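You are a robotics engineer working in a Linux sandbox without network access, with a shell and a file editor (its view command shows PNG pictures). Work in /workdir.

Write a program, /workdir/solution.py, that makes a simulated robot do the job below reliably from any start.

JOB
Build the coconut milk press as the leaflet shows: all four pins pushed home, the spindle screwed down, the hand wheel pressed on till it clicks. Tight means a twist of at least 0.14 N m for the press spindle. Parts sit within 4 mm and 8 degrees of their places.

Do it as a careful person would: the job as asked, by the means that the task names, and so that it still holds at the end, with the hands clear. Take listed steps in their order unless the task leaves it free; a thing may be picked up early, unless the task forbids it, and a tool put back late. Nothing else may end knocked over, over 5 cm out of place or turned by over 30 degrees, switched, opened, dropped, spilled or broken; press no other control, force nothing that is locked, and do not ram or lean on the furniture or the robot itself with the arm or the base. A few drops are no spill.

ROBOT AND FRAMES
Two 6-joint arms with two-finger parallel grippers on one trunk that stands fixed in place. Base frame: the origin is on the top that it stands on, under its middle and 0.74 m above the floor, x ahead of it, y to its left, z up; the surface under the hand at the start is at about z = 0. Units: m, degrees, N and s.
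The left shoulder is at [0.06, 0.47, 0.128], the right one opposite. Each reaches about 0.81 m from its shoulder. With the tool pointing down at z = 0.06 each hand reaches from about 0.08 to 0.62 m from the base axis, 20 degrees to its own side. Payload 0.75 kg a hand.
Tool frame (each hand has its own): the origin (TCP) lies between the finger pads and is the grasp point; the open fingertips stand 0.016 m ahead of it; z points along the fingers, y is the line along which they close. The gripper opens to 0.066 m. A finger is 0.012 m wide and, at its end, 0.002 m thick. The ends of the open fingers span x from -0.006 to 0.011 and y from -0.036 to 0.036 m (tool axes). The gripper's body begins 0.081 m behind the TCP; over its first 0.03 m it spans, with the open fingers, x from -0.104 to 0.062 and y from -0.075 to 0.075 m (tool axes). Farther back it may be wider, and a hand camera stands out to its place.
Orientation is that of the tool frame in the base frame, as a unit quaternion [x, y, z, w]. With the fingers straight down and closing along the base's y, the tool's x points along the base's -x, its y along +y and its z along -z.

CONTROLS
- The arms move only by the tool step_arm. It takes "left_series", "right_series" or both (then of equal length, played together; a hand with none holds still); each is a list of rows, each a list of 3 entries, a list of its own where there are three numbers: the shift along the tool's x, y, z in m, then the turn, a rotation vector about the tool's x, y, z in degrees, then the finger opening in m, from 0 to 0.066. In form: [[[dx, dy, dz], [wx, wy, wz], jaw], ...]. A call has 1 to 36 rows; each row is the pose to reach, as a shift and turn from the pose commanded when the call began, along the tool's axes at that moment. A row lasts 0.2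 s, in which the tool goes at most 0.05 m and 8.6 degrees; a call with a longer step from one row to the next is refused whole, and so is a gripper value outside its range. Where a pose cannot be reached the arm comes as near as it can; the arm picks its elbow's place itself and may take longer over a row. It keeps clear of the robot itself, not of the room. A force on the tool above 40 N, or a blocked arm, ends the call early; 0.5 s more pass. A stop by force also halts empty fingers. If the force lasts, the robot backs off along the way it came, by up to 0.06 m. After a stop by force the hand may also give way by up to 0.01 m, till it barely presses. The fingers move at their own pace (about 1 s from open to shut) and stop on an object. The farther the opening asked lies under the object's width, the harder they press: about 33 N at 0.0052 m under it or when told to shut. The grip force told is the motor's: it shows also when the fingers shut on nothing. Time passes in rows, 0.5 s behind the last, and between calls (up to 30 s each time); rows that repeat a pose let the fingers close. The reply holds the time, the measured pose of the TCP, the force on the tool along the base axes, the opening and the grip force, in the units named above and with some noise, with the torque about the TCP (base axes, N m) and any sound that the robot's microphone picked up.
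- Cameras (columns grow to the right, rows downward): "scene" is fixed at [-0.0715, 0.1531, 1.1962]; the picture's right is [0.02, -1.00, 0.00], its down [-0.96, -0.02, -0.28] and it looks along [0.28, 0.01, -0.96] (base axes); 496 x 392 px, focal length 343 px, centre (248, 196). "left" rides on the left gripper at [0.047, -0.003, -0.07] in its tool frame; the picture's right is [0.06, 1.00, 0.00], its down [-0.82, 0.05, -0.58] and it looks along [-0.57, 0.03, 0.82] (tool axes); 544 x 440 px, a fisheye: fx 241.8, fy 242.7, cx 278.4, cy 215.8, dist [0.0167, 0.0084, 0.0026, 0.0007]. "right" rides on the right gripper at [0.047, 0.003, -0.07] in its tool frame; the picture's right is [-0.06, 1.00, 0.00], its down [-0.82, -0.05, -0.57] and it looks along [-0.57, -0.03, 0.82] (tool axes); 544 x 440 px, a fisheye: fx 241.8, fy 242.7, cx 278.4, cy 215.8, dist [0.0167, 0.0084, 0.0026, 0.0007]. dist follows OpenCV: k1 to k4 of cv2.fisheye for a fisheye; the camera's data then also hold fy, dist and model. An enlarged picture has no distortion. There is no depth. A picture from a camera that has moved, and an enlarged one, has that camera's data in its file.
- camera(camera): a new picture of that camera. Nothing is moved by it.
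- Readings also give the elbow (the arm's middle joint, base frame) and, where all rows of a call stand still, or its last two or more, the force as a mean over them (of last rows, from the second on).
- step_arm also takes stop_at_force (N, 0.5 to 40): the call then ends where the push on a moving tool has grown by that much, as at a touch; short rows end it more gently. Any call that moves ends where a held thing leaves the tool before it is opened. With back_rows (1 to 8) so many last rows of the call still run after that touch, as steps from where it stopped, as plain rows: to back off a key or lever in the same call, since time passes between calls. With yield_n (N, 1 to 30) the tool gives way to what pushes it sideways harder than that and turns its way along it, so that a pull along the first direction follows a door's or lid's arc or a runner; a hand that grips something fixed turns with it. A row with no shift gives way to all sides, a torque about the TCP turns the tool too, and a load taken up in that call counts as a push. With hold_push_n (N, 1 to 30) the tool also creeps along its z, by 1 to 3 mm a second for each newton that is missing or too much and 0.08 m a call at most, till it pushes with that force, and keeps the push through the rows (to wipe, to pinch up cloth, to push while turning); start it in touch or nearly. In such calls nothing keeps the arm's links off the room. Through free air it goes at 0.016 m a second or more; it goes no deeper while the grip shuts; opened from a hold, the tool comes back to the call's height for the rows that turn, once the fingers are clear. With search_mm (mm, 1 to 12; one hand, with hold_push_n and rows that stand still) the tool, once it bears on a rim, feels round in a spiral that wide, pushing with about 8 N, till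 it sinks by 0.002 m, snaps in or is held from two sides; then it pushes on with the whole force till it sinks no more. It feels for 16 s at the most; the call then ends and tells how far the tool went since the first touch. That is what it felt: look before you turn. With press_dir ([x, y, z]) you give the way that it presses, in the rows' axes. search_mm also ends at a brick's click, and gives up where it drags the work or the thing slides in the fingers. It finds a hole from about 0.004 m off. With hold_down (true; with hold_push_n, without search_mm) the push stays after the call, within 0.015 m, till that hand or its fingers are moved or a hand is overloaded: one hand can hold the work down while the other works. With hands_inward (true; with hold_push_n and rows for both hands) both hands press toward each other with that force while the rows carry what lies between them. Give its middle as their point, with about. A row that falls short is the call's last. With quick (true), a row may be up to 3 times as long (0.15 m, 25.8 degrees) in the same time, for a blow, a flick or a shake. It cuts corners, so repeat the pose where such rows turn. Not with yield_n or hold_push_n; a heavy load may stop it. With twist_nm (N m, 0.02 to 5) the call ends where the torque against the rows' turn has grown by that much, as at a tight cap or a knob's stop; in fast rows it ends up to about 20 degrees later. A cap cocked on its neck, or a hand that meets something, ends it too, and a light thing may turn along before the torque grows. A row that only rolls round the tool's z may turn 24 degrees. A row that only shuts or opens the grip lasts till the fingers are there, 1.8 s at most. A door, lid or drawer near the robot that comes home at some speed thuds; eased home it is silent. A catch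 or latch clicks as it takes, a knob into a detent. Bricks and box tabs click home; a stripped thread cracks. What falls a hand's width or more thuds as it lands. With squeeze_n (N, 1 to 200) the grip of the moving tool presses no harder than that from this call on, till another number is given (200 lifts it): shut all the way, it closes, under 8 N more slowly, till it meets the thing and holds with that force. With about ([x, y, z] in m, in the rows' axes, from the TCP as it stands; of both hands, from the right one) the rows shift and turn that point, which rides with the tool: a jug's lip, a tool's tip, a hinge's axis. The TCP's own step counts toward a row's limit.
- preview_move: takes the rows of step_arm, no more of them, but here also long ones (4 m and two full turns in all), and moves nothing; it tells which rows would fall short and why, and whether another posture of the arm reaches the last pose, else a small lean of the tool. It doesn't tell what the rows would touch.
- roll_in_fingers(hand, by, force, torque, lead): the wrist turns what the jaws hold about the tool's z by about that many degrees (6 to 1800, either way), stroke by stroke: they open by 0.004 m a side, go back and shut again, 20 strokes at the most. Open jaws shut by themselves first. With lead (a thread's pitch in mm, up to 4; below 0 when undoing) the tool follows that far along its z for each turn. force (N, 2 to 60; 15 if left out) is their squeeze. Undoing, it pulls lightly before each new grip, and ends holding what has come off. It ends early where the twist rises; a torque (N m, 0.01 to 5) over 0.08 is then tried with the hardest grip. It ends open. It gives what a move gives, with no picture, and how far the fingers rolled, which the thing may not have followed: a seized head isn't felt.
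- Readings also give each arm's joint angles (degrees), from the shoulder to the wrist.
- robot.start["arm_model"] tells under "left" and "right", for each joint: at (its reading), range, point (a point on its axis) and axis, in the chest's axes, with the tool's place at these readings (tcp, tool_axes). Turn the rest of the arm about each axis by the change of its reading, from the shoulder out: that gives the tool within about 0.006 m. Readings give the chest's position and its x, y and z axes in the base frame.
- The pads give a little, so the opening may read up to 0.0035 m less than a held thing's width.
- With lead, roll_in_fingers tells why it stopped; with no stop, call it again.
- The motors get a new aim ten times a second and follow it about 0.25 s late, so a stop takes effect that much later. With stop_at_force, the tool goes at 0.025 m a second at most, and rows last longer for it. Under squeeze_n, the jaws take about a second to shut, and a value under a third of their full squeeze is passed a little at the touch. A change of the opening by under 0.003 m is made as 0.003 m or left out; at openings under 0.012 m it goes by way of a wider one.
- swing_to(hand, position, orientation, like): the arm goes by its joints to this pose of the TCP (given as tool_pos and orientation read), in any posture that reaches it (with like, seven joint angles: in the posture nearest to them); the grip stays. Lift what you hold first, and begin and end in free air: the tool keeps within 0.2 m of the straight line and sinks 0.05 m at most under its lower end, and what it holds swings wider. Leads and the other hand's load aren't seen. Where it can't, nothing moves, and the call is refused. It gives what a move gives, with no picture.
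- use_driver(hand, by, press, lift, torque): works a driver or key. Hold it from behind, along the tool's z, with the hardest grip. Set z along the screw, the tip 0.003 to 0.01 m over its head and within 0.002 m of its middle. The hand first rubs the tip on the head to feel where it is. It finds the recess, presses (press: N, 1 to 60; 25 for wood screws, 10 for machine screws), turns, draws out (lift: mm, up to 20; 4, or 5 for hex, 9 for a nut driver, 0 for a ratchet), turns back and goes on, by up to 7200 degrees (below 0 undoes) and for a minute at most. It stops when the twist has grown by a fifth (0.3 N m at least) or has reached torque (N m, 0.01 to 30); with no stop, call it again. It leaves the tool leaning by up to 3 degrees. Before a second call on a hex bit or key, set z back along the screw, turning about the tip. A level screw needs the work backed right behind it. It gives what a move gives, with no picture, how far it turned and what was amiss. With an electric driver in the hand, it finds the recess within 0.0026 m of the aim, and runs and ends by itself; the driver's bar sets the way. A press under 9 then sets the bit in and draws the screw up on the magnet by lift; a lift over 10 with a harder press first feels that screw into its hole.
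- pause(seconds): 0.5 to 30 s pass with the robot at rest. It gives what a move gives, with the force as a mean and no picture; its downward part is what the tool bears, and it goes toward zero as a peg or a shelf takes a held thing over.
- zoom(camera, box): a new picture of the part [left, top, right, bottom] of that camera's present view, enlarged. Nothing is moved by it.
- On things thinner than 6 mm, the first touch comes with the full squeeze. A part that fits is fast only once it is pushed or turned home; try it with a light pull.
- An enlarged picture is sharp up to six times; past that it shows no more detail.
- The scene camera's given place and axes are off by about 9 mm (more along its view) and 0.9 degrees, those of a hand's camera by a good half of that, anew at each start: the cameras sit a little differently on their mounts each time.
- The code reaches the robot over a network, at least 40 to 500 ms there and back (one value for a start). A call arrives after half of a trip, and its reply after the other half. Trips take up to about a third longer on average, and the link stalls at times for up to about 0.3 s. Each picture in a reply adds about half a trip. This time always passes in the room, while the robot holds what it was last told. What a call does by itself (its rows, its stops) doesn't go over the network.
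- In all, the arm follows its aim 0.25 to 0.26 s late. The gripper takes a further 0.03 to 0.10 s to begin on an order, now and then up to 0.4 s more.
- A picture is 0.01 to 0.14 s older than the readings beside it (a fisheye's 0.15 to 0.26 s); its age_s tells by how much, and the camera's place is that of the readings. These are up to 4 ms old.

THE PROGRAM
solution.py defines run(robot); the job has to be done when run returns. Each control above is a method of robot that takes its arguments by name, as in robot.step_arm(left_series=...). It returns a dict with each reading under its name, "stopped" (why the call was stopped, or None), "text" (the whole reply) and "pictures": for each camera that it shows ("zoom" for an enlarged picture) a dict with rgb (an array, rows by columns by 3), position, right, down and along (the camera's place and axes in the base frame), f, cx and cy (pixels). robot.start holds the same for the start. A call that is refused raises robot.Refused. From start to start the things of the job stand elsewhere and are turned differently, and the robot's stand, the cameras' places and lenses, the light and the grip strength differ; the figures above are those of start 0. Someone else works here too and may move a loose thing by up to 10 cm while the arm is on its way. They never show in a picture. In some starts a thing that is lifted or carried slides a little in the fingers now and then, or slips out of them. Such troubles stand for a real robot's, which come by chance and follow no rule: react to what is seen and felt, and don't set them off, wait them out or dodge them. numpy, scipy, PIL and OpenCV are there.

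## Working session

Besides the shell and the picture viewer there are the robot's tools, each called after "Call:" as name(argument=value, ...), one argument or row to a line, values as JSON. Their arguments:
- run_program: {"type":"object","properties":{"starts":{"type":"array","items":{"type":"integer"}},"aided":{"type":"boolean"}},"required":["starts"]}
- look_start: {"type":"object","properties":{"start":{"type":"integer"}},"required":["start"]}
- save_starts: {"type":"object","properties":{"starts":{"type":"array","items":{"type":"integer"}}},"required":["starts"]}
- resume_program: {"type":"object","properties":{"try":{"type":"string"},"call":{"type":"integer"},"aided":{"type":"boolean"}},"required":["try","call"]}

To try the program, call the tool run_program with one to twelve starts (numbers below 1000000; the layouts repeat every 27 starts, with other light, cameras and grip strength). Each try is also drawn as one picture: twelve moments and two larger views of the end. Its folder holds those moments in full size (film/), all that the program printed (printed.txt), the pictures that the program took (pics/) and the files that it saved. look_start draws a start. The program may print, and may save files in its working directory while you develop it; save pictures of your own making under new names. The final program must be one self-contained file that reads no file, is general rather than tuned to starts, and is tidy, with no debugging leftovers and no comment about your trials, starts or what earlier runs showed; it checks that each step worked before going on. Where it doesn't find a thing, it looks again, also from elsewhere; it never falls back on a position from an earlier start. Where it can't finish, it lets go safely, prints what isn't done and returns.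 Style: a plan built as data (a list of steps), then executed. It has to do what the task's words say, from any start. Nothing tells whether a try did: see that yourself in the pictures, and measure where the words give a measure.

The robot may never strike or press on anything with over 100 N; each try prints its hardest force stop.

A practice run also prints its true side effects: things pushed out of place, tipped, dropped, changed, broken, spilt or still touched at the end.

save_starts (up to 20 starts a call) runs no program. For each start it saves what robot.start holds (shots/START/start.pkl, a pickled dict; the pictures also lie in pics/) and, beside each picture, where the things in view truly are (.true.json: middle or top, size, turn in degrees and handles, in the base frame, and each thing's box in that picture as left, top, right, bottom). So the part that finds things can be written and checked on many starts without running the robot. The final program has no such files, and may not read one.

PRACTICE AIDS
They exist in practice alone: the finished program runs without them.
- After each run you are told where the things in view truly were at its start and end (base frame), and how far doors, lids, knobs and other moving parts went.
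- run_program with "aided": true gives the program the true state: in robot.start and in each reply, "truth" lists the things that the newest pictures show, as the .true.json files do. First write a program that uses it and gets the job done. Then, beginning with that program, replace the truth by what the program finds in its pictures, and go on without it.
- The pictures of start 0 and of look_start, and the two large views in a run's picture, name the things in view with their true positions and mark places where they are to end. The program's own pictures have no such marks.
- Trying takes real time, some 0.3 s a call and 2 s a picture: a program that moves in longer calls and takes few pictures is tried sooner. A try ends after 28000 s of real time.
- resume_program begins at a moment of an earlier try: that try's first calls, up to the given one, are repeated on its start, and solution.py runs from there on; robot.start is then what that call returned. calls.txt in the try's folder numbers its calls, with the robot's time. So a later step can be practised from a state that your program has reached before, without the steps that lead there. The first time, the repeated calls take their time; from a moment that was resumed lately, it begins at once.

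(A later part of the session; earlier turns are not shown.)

View /tmp/a.png

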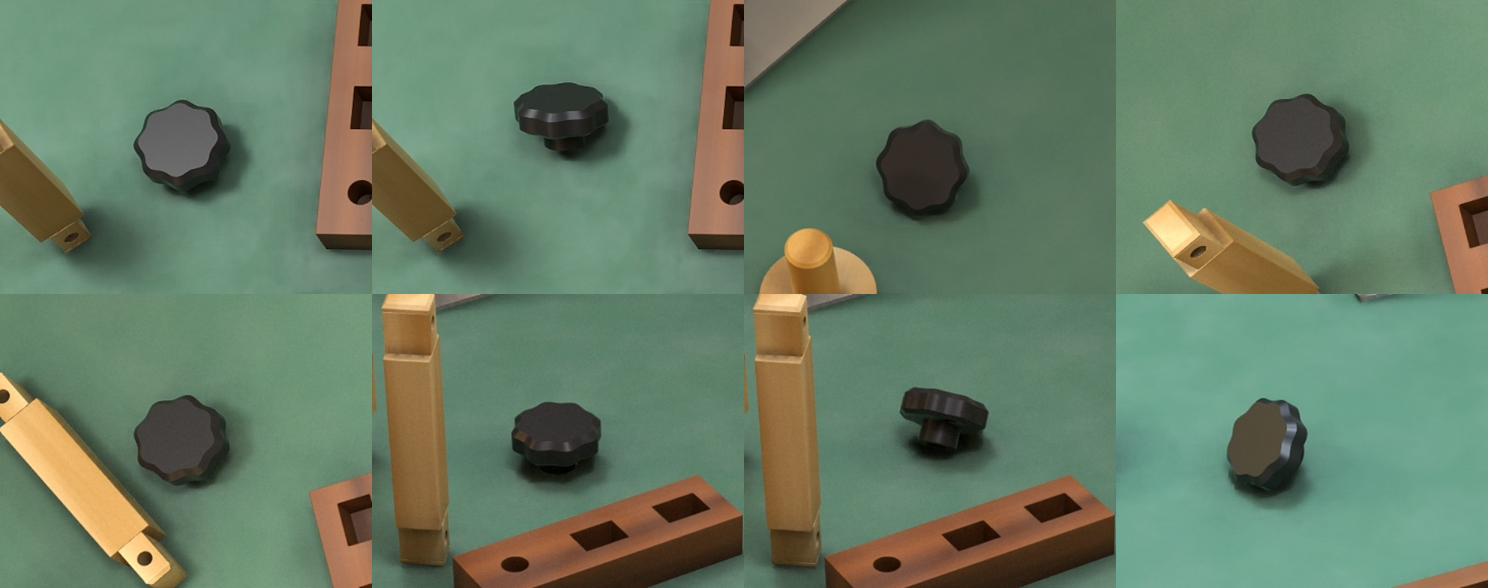

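```bash
cd /workdir && ls && wc -l src/*.py && cat mk.sh && cat src/h_kinds.py
```

```text
__pycache__
data
exp
lg.sh
mk.sh
mont.py
odd.sh
pics
runs
shots
solution.py
src
start0
   114 src/a_geom.py
   206 src/b_shapes.py
    85 src/c_parts.py
   198 src/d_vision.py
   211 src/e_arm.py
   142 src/f_plan.py
   253 src/g_motion.py
   113 src/h_kinds.py
   195 src/i_find.py
   224 src/j_bench.py
   149 src/k_scout.py
   525 src/l_fit.py
   182 src/m_build.py
    88 src/n_run.py
  2685 total
#!/bin/bash
# dev build
cd /workdir; cat src/[a-y]_*.py exp/devlog.py ${1:+exp/$1.py} > solution.py; python3 -m py_compile solution.py


# ---------------------------------------------------------------- how each part lies and is held

DOWN = np.diag([-1.0, 1, -1, 1])
PAD = np.array([0, 0, 9]) * MM
ALL_ROUND = np.array([turn(EZ, yaw) for yaw in range(0, 360, 15)])
HALF_ROUND = ALL_ROUND[::12]
SLIGHT = (0, 10, 20, 30, 40, 50)


def pinches(y, z, tilts, turns, shy=0.0):
    """Tool poses whose pads close along y on a point of a part, tilted from its -z about y, for each turn."""
    tilts = sorted({sign * tilt for tilt in tilts for sign in (-1, 1)})
    return np.array([spin @ shift(0, y * MM, z * MM) @ turn(EY, tilt) @ DOWN @ flip @ frame(None, -PAD - shy * MM * EZ)
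                     for spin in turns for tilt in tilts for flip in HALF_ROUND])


def lying(shape, rotation):
    """The shape's pose on the bench, turned like this, with its middle over the origin."""
    x, y, _ = carry(rotation, shape.middle)
    return shift(-x, -y, -carry(rotation, shape.corners)[:, 2].min()) @ rotation


class Kind:
    """A sort of thing: the turns that leave it the same, its resting poses and its grasps.

    `widths` are the mm between the pads and `spare` what they open beyond that on each side. A match counts from
    the quality `least` on, and from `sure` on where nothing is known of its place. It stands turned within `span`.
    `heft` is what each metre more between the pads and its middle adds to the cost of a grasp.
    After the turn `lookalike` it looks much the same from afar.
    """

    def __init__(self, name, shape, turns, rests, grasps=None, widths=0.0, spare=0.0, count=1, least=0.32, sure=0.5,
                 span=360, heft=0.0, lookalike=None):
        self.name, self.shape, self.turns, self.grasps = name, shape, turns, grasps
        self.least, self.sure, self.span, self.heft, self.lookalike = least, sure, span, heft, lookalike
        self.names = [name] if count == 1 else ['%s %d' % (name, k + 1) for k in range(count)]
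        self.rests = [lying(shape, rest) for rest in rests]
        self.narrowest, self.widest = np.min(widths) * MM, np.max(widths) * MM
        self.jaw = min(self.widest + 2 * spare * MM, OPEN)
        self.round = len(turns) == len(ALL_ROUND)
        self.skin = np.pad(shape.skin(), ((0, 0), (0, 1)))
        if self.round:
            def flat(poses):
                return (poses * (1, 1, 1, 30)).reshape(len(poses), -1)
            self.turned = [cKDTree(flat(grasps)).query(flat(spin @ grasps))[1] for spin in turns]

    def strain(self):
        lever = np.linalg.norm(self.grasps[:, :3] @ np.r_[PAD, 1] - self.shape.middle, axis=1)
        return self.heft * (lever - lever.min())

    def period(self, pose):
        """The least turn about the upright after which it looks the same in this pose; 1 if every turn will do."""
        if self.round:
            return 1 if abs(pose[2, 2]) > 0.99 else 360
        return 360 // sum((pose @ like @ inv(pose))[2, 2] > 0.99 for like in self.turns)

    def alike(self, pose, other):
        there = self.nearest(other, pose)
        return gap(pose, there)[1] < 25 and norm(carry(pose, self.shape.middle) - carry(there, self.shape.middle)) < 0.014

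    def laid(self, pose, rest):
        """The resting pose that is most like this pose."""
        r = pose[:3, :3] @ rest[:3, :3].T
        yaw = heading((r[0, 0] + r[1, 1], r[1, 0] - r[0, 1]))
        return shift(*carry(pose, self.shape.middle)[:2]) @ turn(EZ, yaw) @ rest

    def resting_doubt(self, pose, millimetres, degrees):
        """The covariance of a pose that is unsure only in how it is shifted and turned on the bench."""
        link = adjoint(inv(pose) @ frame(None, carry(pose, self.shape.middle)))
        degrees = 0.01 if self.period(pose) == 1 else degrees
        return link @ doubt(np.array([millimetres, millimetres, 0.3]), np.array([0.1, 0.1, degrees])) @ link.T

    def levelling(self, pose):
        """The turn about its axis that brings a round part's y level, if it lies."""
        if self.round and abs(pose[2, 2]) < 0.9:
            return turn(EZ, heading(-pose[2, :2]))
        return np.eye(4)

    def nearest(self, goal, pose):
        """That one of the goal's like poses to which the part has to turn least."""
        if self.round:
            return frame(swing(pose[:3, 2], goal[:3, 2]) @ pose[:3, :3], goal[:3, 3])
        return min(goal @ self.turns, key=lambda like: gap(like, pose)[1])


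STANDING, ON_SIDE = np.eye(4), turn(EY, 90)
END_FOR_END = np.concatenate([HALF_ROUND, HALF_ROUND @ shift(z=172 * MM) @ turn(EX, 180)])
KINDS = {kind.name: kind for kind in (
    Kind('base', BASE, ALL_ROUND[:1], [STANDING]),
    Kind('leaflet', LEAFLET, ALL_ROUND[:1], [turn(EY, 31)], span=70),
    Kind('holder', HOLDER, ALL_ROUND[:1], [STANDING], sure=0.62),
    Kind('beam', BEAM, HALF_ROUND, [STANDING],
         pinches(0, 18, SLIGHT[:5], [shift(y=y * MM) @ turn(EZ, 90) for y in range(-45, 46, 15)]), 50, 5, sure=0.6, heft=50),
    Kind('rest', REST, ALL_ROUND[:1], [STANDING], sure=0.38),
    Kind('pin', PIN, ALL_ROUND, [turn(EY, 95.2)],
         np.concatenate([pinches(0, 9, range(70, 146, 5), ALL_ROUND[:12], 3), pinches(0, 8, range(50, 66, 5), ALL_ROUND[:12], 5)]),
         18, 4.5, count=4, least=0.22),
    Kind('upright', UPRIGHT, END_FOR_END, [STANDING, ON_SIDE, turn(EX, 90)],
         pinches(0, 120, SLIGHT + (60, 70), np.concatenate([END_FOR_END[::2], END_FOR_END[::2] @ turn(EZ, 90)])),
         28, 10, count=2, least=0.28, lookalike=turn(EZ, 90)),
    Kind('pan', PAN, ALL_ROUND[:1], [STANDING], pinches(50.45, 19, SLIGHT, np.delete(ALL_ROUND, range(4, 9), 0)), 3.1, 7),
    Kind('disc', DISC, ALL_ROUND, [STANDING], pinches(0, 23.5, SLIGHT, ALL_ROUND[:12]), 13, 9),
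    Kind('plunger', PLUNGER, ALL_ROUND, [STANDING], pinches(0, 56, SLIGHT, ALL_ROUND[:12]), 28, 8),
    Kind('wheel', WHEEL, ALL_ROUND[::3], [STANDING], pinches(0, 23, SLIGHT[:5], ALL_ROUND[:12:3]), 56, 5, sure=0.45),
    Kind('sleeve', SLEEVE, ALL_ROUND, [STANDING], pinches(38, 50, SLIGHT, ALL_ROUND), 3, 7, sure=0.45),
    Kind('cup', CUP, ALL_ROUND, [STANDING], pinches(0, 23, SLIGHT, ALL_ROUND[:12]), 52.5, 7, sure=0.39),
    Kind('spindle', SPINDLE, ALL_ROUND, [turn(EY, 80.6)],
         np.concatenate([pinches(0, 64, range(0, 91, 10), ALL_ROUND[:12]),
                         pinches(0, 16.5, [0], ALL_ROUND @ shift(z=64 * MM) @ turn(EX, 90))]),
         (16.3, 29.6), 5, least=0.25, sure=0.3, heft=900))}
PIN_SLOTS = [shift(0, y * MM, 14 * MM) @ ON_SIDE for y in (-54, -18, 18, 54)]
```

```bash
cd /workdir && cat src/a_geom.py src/b_shapes.py src/c_parts.py
```

```text
import collections
import contextlib

import cv2
import numpy as np
from scipy import ndimage
from scipy.sparse.csgraph import dijkstra
from scipy.spatial import cKDTree
from scipy.spatial.transform import Rotation

MM = 0.001
EX, EY, EZ = np.eye(3)


# ---------------------------------------------------------------- frames

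def rot(vector):
    """The rotation matrix of a rotation vector in radians."""
    return cv2.Rodrigues(np.asarray(vector, float))[0]


def rotvec(matrix):
    return Rotation.from_matrix(matrix[:3, :3]).as_rotvec()


def frame(rotation=None, place=(0, 0, 0)):
    result = np.eye(4)
    if rotation is not None:
        result[:3, :3] = rotation
    result[:3, 3] = place
    return result


def shift(x=0.0, y=0.0, z=0.0):
    return frame(None, (x, y, z))


def turn(axis, degrees):
    return frame(rot(np.asarray(axis, float) * np.radians(degrees)))


def twist(six):
    """The frame of a shift (m) and a rotation vector (radians)."""
    return frame(rot(six[3:6]), six[:3])


def untwist(pose):
    return np.r_[pose[:3, 3], rotvec(pose)]


def inv(pose):
    return frame(pose[:3, :3].T, -pose[:3, :3].T @ pose[:3, 3])


def carry(pose, points):
    return np.asarray(points, float) @ pose[:3, :3].T + pose[:3, 3]


def unit(vector):
    vector = np.asarray(vector, float)
    return vector / (np.linalg.norm(vector, axis=-1, keepdims=True) + 1e-12)


def norm(vector):
    return float(np.linalg.norm(vector))


def angle(a, b):
    """The angle between two directions in degrees."""
    return float(np.degrees(np.arccos(np.clip(unit(a) @ unit(b), -1, 1))))


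def wrap(degrees, period=360.0):
    return (degrees + period / 2) % period - period / 2


def heading(vector):
    return float(np.degrees(np.arctan2(vector[1], vector[0])))


def swing(a, b):
    """The shortest rotation that takes direction a to direction b."""
    axis = np.cross(unit(a), unit(b))
    if norm(axis) < 1e-9:
        axis = np.cross(a, EX if abs(unit(a)[0]) < 0.9 else EY)
    return rot(unit(axis) * np.radians(angle(a, b)))


def blend(a, b, part):
    return frame(a[:3, :3] @ rot(rotvec(inv(a) @ b) * part), a[:3, 3] + (b[:3, 3] - a[:3, 3]) * part)


def gap(a, b):
    """How far two frames lie apart: metres and degrees."""
    return norm(a[:3, 3] - b[:3, 3]), float(np.degrees(norm(rotvec(inv(a) @ b))))


def skew(v):
    return np.array([[0, -v[2], v[1]], [v[2], 0, -v[0]], [-v[1], v[0], 0]], float)


def adjoint(pose):
    """Turns a small twist in the frame `pose` into the same twist in its parent frame."""
    r = pose[:3, :3]
    return np.block([[r, skew(pose[:3, 3]) @ r], [np.zeros((3, 3)), r]])


def doubt(millimetres, degrees, axes=None):
    """The covariance of a pose from its deviations along and about `axes` (its own if None)."""
    cov = np.diag(np.r_[np.ones(3) * millimetres * MM, np.ones(3) * np.radians(degrees)] ** 2)
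    if axes is None:
        return cov
    a = adjoint(frame(axes[:3, :3]))
    return a @ cov @ a.T


# ---------------------------------------------------------------- solids (drawn in millimetres)

(TABLE, WOOD, PINE, TEAK, BRASS, BLUE, WHITE, RED, BLACK, STEEL, FINGER, ROBOT) = range(12)
COLOURS = np.array([(88, 120, 102), (190, 141, 98), (212, 170, 106), (140, 98, 74), (245, 212, 110),
                    (76, 120, 205), (205, 205, 205), (175, 60, 58), (70, 70, 72), (190, 190, 190),
                    (35, 35, 32), (45, 45, 48)], float)
PITCH = 1.2 * MM


def along(a, b):
    """Evenly spaced points on a line, with their tangents."""
    count = max(2, int(round(norm(b - a) / PITCH)))
    return a + np.outer((np.arange(count) + 0.5) / count, b - a), np.tile(unit(b - a), (count, 1))


class Solid:
    """A convex piece that runs from one counter-clockwise outline to another."""

    def __init__(self, low, high, rounded):
        self.low, self.high, self.rounded = low, high, rounded
        corners = np.vstack([low, high])
        self.middle = corners.mean(0)
        self.radius = np.linalg.norm(corners - self.middle, axis=1).max()
        run = np.roll(low, -1, 0) - low + np.roll(high, -1, 0) - high
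        self.sides = unit(np.cross(run, high - low + np.roll(high - low, -1, 0)))
        self.axis = unit(np.cross(run[0], run[1]))
        self.normals = np.vstack([self.sides[::3] if rounded else self.sides, -self.axis, self.axis])
        self.offsets = (corners @ self.normals.T).max(0)

    def moved(self, pose):
        return Solid(carry(pose, self.low), carry(pose, self.high), self.rounded)

    def at(self, x=0.0, y=0.0, z=0.0):
        return self.moved(shift(x * MM, y * MM, z * MM))

    def creases(self):
        rims = (self.low, self.high)
        if self.rounded:
            return [(rim, unit(np.roll(rim, -1, 0) - np.roll(rim, 1, 0))) for rim in rims]
        lines = [(rim, np.roll(rim, -1, 0)) for rim in rims] + [rims]
        return [along(a, b) for starts, ends in lines for a, b in zip(starts, ends)]

    def horizon(self, eye):
        """The lines along which a round side turns away from the eye."""
        if not self.rounded:
            return []
        facing = ((eye - self.low) * self.sides).sum(1) > 0
        return [along(self.low[i], self.high[i]) for i in np.flatnonzero(facing != np.roll(facing, 1))]

    def span(self, eye, rays, grow):
        """Where rays enter and leave it, and through which of its planes."""
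        slope = rays @ self.normals.T
        slope[np.abs(slope) < 1e-9] = 1e-9
        reach = (self.offsets + grow - self.normals @ eye) / slope
        entry, leave = np.where(slope < 0, reach, -9.0), np.where(slope > 0, reach, 9.0)
        i, j, rows = entry.argmax(1), leave.argmin(1), np.arange(len(rays))
        return entry[rows, i], leave[rows, j], i, j

    def near(self, eye, rays):
        to = self.middle - eye
        return to @ to - (rays @ to) ** 2 < (self.radius + 2 * MM) ** 2

    def outside(self, points):
        return (points @ self.normals.T - self.offsets).max(1)


def loft(low, high, z0, z1, rounded=False):
    return Solid(np.c_[low, np.full(len(low), z0)] * MM, np.c_[high, np.full(len(high), z1)] * MM, rounded)


def oblong(x0, x1, y0, y1):
    return np.array([[x0, y0], [x1, y0], [x1, y1], [x0, y1]], float)


def box(x0, x1, y0, y1, z0, z1):
    return loft(oblong(x0, x1, y0, y1), oblong(x0, x1, y0, y1), z0, z1)


def cone(r0, r1, z0, z1, lean=0.0):
    count = 3 * int(12 + 0.8 * max(r0, r1))
    angles = np.arange(count) * 2 * np.pi / count
    ring = np.c_[np.cos(angles), np.sin(angles)]
    return loft(ring * r0, ring * r1 + (lean, 0), z0, z1, True)


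def rod(radius, z0, z1):
    return cone(radius, radius, z0, z1)


def cross_bore(radius, x0, x1, y, z):
    return rod(radius, x0, x1).moved(turn(EY, 90)).at(0, y, z)


def block_distance(points, middle, half, rounded):
    """The signed distance from a box or an upright cylinder."""
    off = np.abs(points - middle)
    if rounded:
        off = np.stack([np.hypot(off[:, 0], off[:, 1]) - half[0], off[:, 2] - half[2]], 1)
    else:
        off = off - half
    return np.sqrt((np.maximum(off, 0) ** 2).sum(1)) + np.minimum(off.max(1), 0)


class Shape:
    """Convex pieces of given materials, less convex holes with the light that reaches into them."""

    def __init__(self, pieces, holes=()):
        self.materials, self.pieces = zip(*pieces)
        self.light, self.holes = zip(*holes) if holes else ((), ())
        corners = np.vstack([np.vstack([s.low, s.high]) for s in self.pieces])
        self.corners = corners
        self.middle = (corners.min(0) + corners.max(0)) / 2
        self.radius = np.linalg.norm(corners - self.middle, axis=1).max()
        self.known_creases = None
        self.blocks = []
        for piece in self.pieces:
            rim = np.vstack([piece.low, piece.high])
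            if not any(block_distance(rim, *block).max() < 3 * MM for block in self.blocks):
                upright = piece.rounded and abs(piece.axis[2]) > 0.99
                self.blocks.append(((rim.min(0) + rim.max(0)) / 2, np.ptp(rim, axis=0) / 2, upright))
        self.hollows = [(hole.low.mean(0) + 0.1 * EZ, np.ptp(hole.low, axis=0) / 2 + 0.1 * EZ, True)
                        for hole in self.holes if hole.rounded and hole.radius > 30 * MM]

    def distance(self, points):
        """Roughly how far points lie outside it."""
        outer = np.min([block_distance(points, *block) for block in self.blocks], axis=0)
        return np.max([outer] + [-block_distance(points, *hollow) for hollow in self.hollows], axis=0)

    def skin(self, spacing=0.013):
        """A few points spread over the surface."""
        points = [self.creases()[0]] + [low + (high - low) * part for piece in self.pieces if piece.rounded
                                        for low, high in [(piece.low, piece.high)] for part in (0.25, 0.5, 0.75)]
        points = np.vstack(points)
        points = points[np.argsort(-np.linalg.norm(points - self.middle, axis=1))]
        return points[np.unique(np.floor(points / spacing) @ (1, 512, 512 ** 2), return_index=True)[1]]

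    def inside(self, points):
        def within(solids):
            hit = np.zeros(len(points), bool)
            for solid in solids:
                close = np.flatnonzero(((points - solid.middle) ** 2).sum(1) < (solid.radius + MM) ** 2)
                hit[close] |= solid.outside(points[close]) <= 1e-9
            return hit
        return within(self.pieces) & ~within(self.holes)

    def creases(self):
        """Those edges of the pieces and holes that are edges of the whole."""
        if self.known_creases is None:
            points, tangents = map(np.vstack, zip(*[c for s in self.pieces + self.holes for c in s.creases()]))
            u = unit(np.cross(tangents, (0.31, 0.57, 0.76)))
            v = np.cross(tangents, u)
            filled = sum(self.inside(points + 0.7 * MM * (u * np.cos(a) + v * np.sin(a))).astype(int)
                         for a in (np.arange(32) + 0.5) * np.pi / 16)
            keep = (filled > 2) & (filled < 30) & (np.abs(filled - 16) > 2)
            self.known_creases = points[keep], tangents[keep]
        return self.known_creases

    def edges(self, eye):
        lines = [self.creases()] + [line for s in self.pieces for line in s.horizon(eye)]
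        return tuple(map(np.vstack, zip(*lines)))

    def cast(self, eye, rays, grow=0.0):
        """Depth, material, normal and light where unit rays from the eye first meet it."""
        count = len(rays)
        depth, material = np.full(count, np.inf), np.zeros(count, int)
        normal, light = np.zeros((count, 3)), np.ones(count)
        gaps = []
        for hole, lit in zip(self.holes, self.light):
            i = np.flatnonzero(hole.near(eye, rays))
            if len(i):
                t0, t1, plane = np.full(count, 9.0), np.full(count, -9.0), np.zeros(count, int)
                t0[i], t1[i], _, plane[i] = hole.span(eye, rays[i], 1e-6 - grow)
                gaps.append((t0, t1, -hole.normals[plane], lit))
        for piece, stuff in zip(self.pieces, self.materials):
            i = np.flatnonzero(piece.near(eye, rays))
            if not len(i):
                continue
            t0, t1, plane, _ = piece.span(eye, rays[i], grow)
            met = (t0 < t1) & (t0 > 0) & (t0 < depth[i])
            i, t0, t1, face, lit = i[met], t0[met], t1[met], piece.normals[plane[met]], np.ones(met.sum())
            for h0, h1, wall, dim in gaps * 2:
                through = (h0[i] <= t0) & (t0 < h1[i])
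                t0[through], face[through], lit[through] = h1[i[through]], wall[i[through]], dim
            met = (t0 < t1) & (t0 < depth[i])
            i = i[met]
            depth[i], material[i], normal[i], light[i] = t0[met], stuff, face[met], lit[met]
        return depth, material, normal, light


def render(eye, rays, bodies, grow=0.0):
    """Depth, material, expected colour and light along rays through (shape, pose) bodies on the bench."""
    depth = np.full(len(rays), np.inf)
    material, up, light = np.full(len(rays), TABLE), np.ones(len(rays)), np.ones(len(rays))
    for shape, pose in bodies:
        to = carry(pose, shape.middle) - eye
        i = np.flatnonzero(to @ to - (rays @ to) ** 2 < (shape.radius + 2 * MM) ** 2)
        if len(i):
            d, m, n, lit = shape.cast(carry(inv(pose), eye), rays[i] @ pose[:3, :3], grow)
            met = d < depth[i]
            i = i[met]
            depth[i], material[i], up[i], light[i] = d[met], m[met], n[met] @ pose[2, :3], lit[met]
    colour = COLOURS[material] * (light * np.clip(0.45 + 0.55 * up, 0.3, 1))[:, None]
    colour[((material == STEEL) & (up < 0.9)) | (material == ROBOT)] = np.nan
    return depth, material, colour, light


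# ---------------------------------------------------------------- the kit

PLATE = 10.0
BLOCK_TOP = 46.1
POST_Y = 90.0
CUP_X = -93.0


def joint_holes(z0, z1, pin_z, light):
    """The two mortises of the base or the beam, each with its cross bore."""
    holes = []
    for y in (-POST_Y, POST_Y):
        holes += [(light, box(-13.45, 13.45, y - 9.45, y + 9.45, z0, z1)),
                  (0.4, cross_bore(4.4, -25, -13.45, y, pin_z)), (0.4, cross_bore(4.4, 13.45, 25, y, pin_z))]
    return holes


def tenon(tip, shoulder):
    full, cut, way = oblong(-12.7, 12.7, -8.85, 8.85), oblong(-11, 11, -7.1, 7.1), np.sign(shoulder - tip)
    chamfer = loft(cut, full, tip, tip + 2) if way > 0 else loft(full, cut, tip - 2, tip)
    return [(PINE, chamfer), (PINE, box(-12.7, 12.7, -8.85, 8.85, *sorted((tip + 2 * way, shoulder))))]


def lobes():
    lobe = (rod(8.3, 15.6, 25.8).at(19.65), cone(8.3, 7.5, 25.8, 30, -3.2).at(19.65))
    return [(BLACK, piece.moved(turn(EZ, 45 * k))) for k in range(8) for piece in lobe]


BASE = Shape([(WOOD, box(-127.7, 61.4, -124.3, 124.3, -1.7, PLATE)),
              (WOOD, box(-24.85, 24.85, -119.75, 119.75, PLATE, BLOCK_TOP)),
              (WOOD, rod(57.9, PLATE, 51.3)), (WOOD, rod(31.4, PLATE, 15.3).at(CUP_X))]
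             + [(STEEL, rod(3.8, PLATE, 12).at(x, y)) for x in (-112, 45.9) for y in (-110, 110)],
             [(0.9, rod(53.25, 46.6, 51.3)), (0.9, rod(26.45, PLATE, 15.3).at(CUP_X))]
             + joint_holes(PLATE, BLOCK_TOP, 31.4, 0.4))
CUP = Shape([(STEEL, cone(25.1, 27, 0, 34))], [(1.0, cone(23.5, 25.45, 1.5, 34))])
PAN = Shape([(BLUE, rod(52, 0, 22)), (BLUE, box(-83.85, -47.6, -12.85, 12.85, 5.6, 17.7))],
            [(0.9, rod(48.9, 6.8, 22)), (0.9, box(-83.85, -40, -10.15, 10.15, 6.8, 22))])
DISC = Shape([(WHITE, rod(45.5, 0, 5)), (WHITE, rod(36.1, 5, 8.65)), (WHITE, cone(36.1, 33, 8.65, 11)),
              (WHITE, rod(6.5, 11, 28.2)), (WHITE, cone(6.5, 5, 28.2, 30))])
SLEEVE = Shape([(STEEL, rod(39.5, 0, 58))], [(0.7, rod(36.4, 0, 58))])
PLUNGER = Shape([(PINE, rod(35, 0, 20.85)), (PINE, rod(13.95, 20.85, 68)), (PINE, cone(13.95, 12, 68, 70))])
UPRIGHT = Shape([(PINE, box(-12.7, 12.7, -14.7, 14.7, 30.5, 141.5))] + tenon(0, 30.5) + tenon(172, 141.5),
                [(0.4, cross_bore(4.5, -12.7, 12.7, 0, z)) for z in (15, 157)])
BEAM = Shape([(WOOD, box(-24.9, 24.9, -114.85, 114.85, 0, 29.75)), (BRASS, rod(16, 29.75, 31.9))],
             [(0.2, rod(7.3, 0, 31.9))] + joint_holes(0, 29.75, 15, 0.5))
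PIN = Shape([(RED, cone(6.8, 8.9, 0, 2)), (RED, rod(8.9, 2, 20)), (STEEL, rod(4.05, 20, 71)),
             (STEEL, cone(4.05, 2.4, 71, 76.5))])
SPINDLE = Shape([(STEEL, cone(3.5, 6.3, 0, 5)), (STEEL, rod(6.3, 5, 56)), (STEEL, rod(14.9, 56, 72.3)),
                 (STEEL, rod(4.5, 72.3, 83.5)), (STEEL, cone(4.5, 3.3, 83.5, 86))])
WHEEL = Shape([(BLACK, rod(13, 0, 15.6)), (BLACK, rod(25.4, 15.6, 25.8)), (BLACK, cone(25.4, 22.2, 25.8, 30))] + lobes())
HOLDER = Shape([(TEAK, box(-82, 82, -24.9, 24.9, 0, 27.8))],
               [(0.5, rod(7.9, 5, 27.8).at(-55))] + [(0.5, box(x - 14.15, x + 14.15, -10.1, 10.1, 5, 27.8)) for x in (0, 55)])
REST = Shape([(PINE, box(0, 72.3, -69.9, 69.9, -1.7, 4.3)), (PINE, box(23.65, 29.4, -69.9, 69.9, 4.3, 19.3)),
              (PINE, box(47.65, 61.45, -69.9, 69.9, 4.3, 19.3))],
             [(0.6, box(23, 63, y - 4.75, y + 4.75, 9, 19.3)) for y in (-54, -18, 18, 54)])
TENT = np.array([(0, 0), (167, 100), (0, 300)], float)
LEAFLET = Shape([(WHITE, loft(TENT, TENT, -212, 212).moved(turn(EX, 90)))])


def finger(side):
    """A finger as the hand's camera sees it, with the middle of the closed jaws as its origin."""
    cuts = [(-62, (-29.6, 24.3, 7.9, 52)), (-20, (-14.8, 16, 3.75, 18.25)), (17.6, (-1.5, 8.5, 0, 1.55))]
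    rims = [(z, oblong(x0, x1, *sorted((side * y0, side * y1)))) for z, (x0, x1, y0, y1) in cuts]
    return [(stuff, loft(low, high, z0, z1)) for stuff, (z0, low), (z1, high) in zip((ROBOT, FINGER), rims, rims[1:])]


FINGERS = {side: finger(side) for side in (-1, 1)}


def jaws(width):
    return Shape([(stuff, piece.moved(shift(y=side * width / 2))) for side in FINGERS for stuff, piece in FINGERS[side]])


PALM = Shape([(ROBOT, box(*sizes)) for sizes in ((-27, 27, -76, 76, -96, -60), (25, 60, -12, 12, -92, -72),
                                                 (-116, 10, -25, 25, -137, -96), (-38, 38, -38, 38, -225, -130))])
FOREARM = Shape([(ROBOT, box(-35, 35, -45, 45, -35, 300))])
UPPER_ARM = Shape([(ROBOT, box(-25, 25, -40, 40, 0, 250)), (ROBOT, box(-25, 95, -45, 45, 250, 335))])
FOOT = Shape([(ROBOT, rod(104, 0, 10)), (ROBOT, rod(62, 0, 110)), (ROBOT, box(-35, 35, -50, 50, 110, 160)),
              (ROBOT, box(-185, 0, -50, 50, 0, 75))])
TRUNK = Shape([(ROBOT, rod(54, 0, 125)), (ROBOT, cone(28, 28, 110, 510, -135)), (ROBOT, box(-180, -60, -70, 70, 500, 820))])
FOOT_BERTH = Shape([(ROBOT, rod(104, 0, 10)), (ROBOT, rod(66, 0, 150)), (ROBOT, rod(60, 150, 190)),
                    (ROBOT, box(-190, 0, -80, 80, 0, 100))])
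TRUNK_BERTH = Shape([(ROBOT, rod(72, 0, 130).at(-10)), (ROBOT, box(-160, 30, -50, 50, 120, 900))])
```

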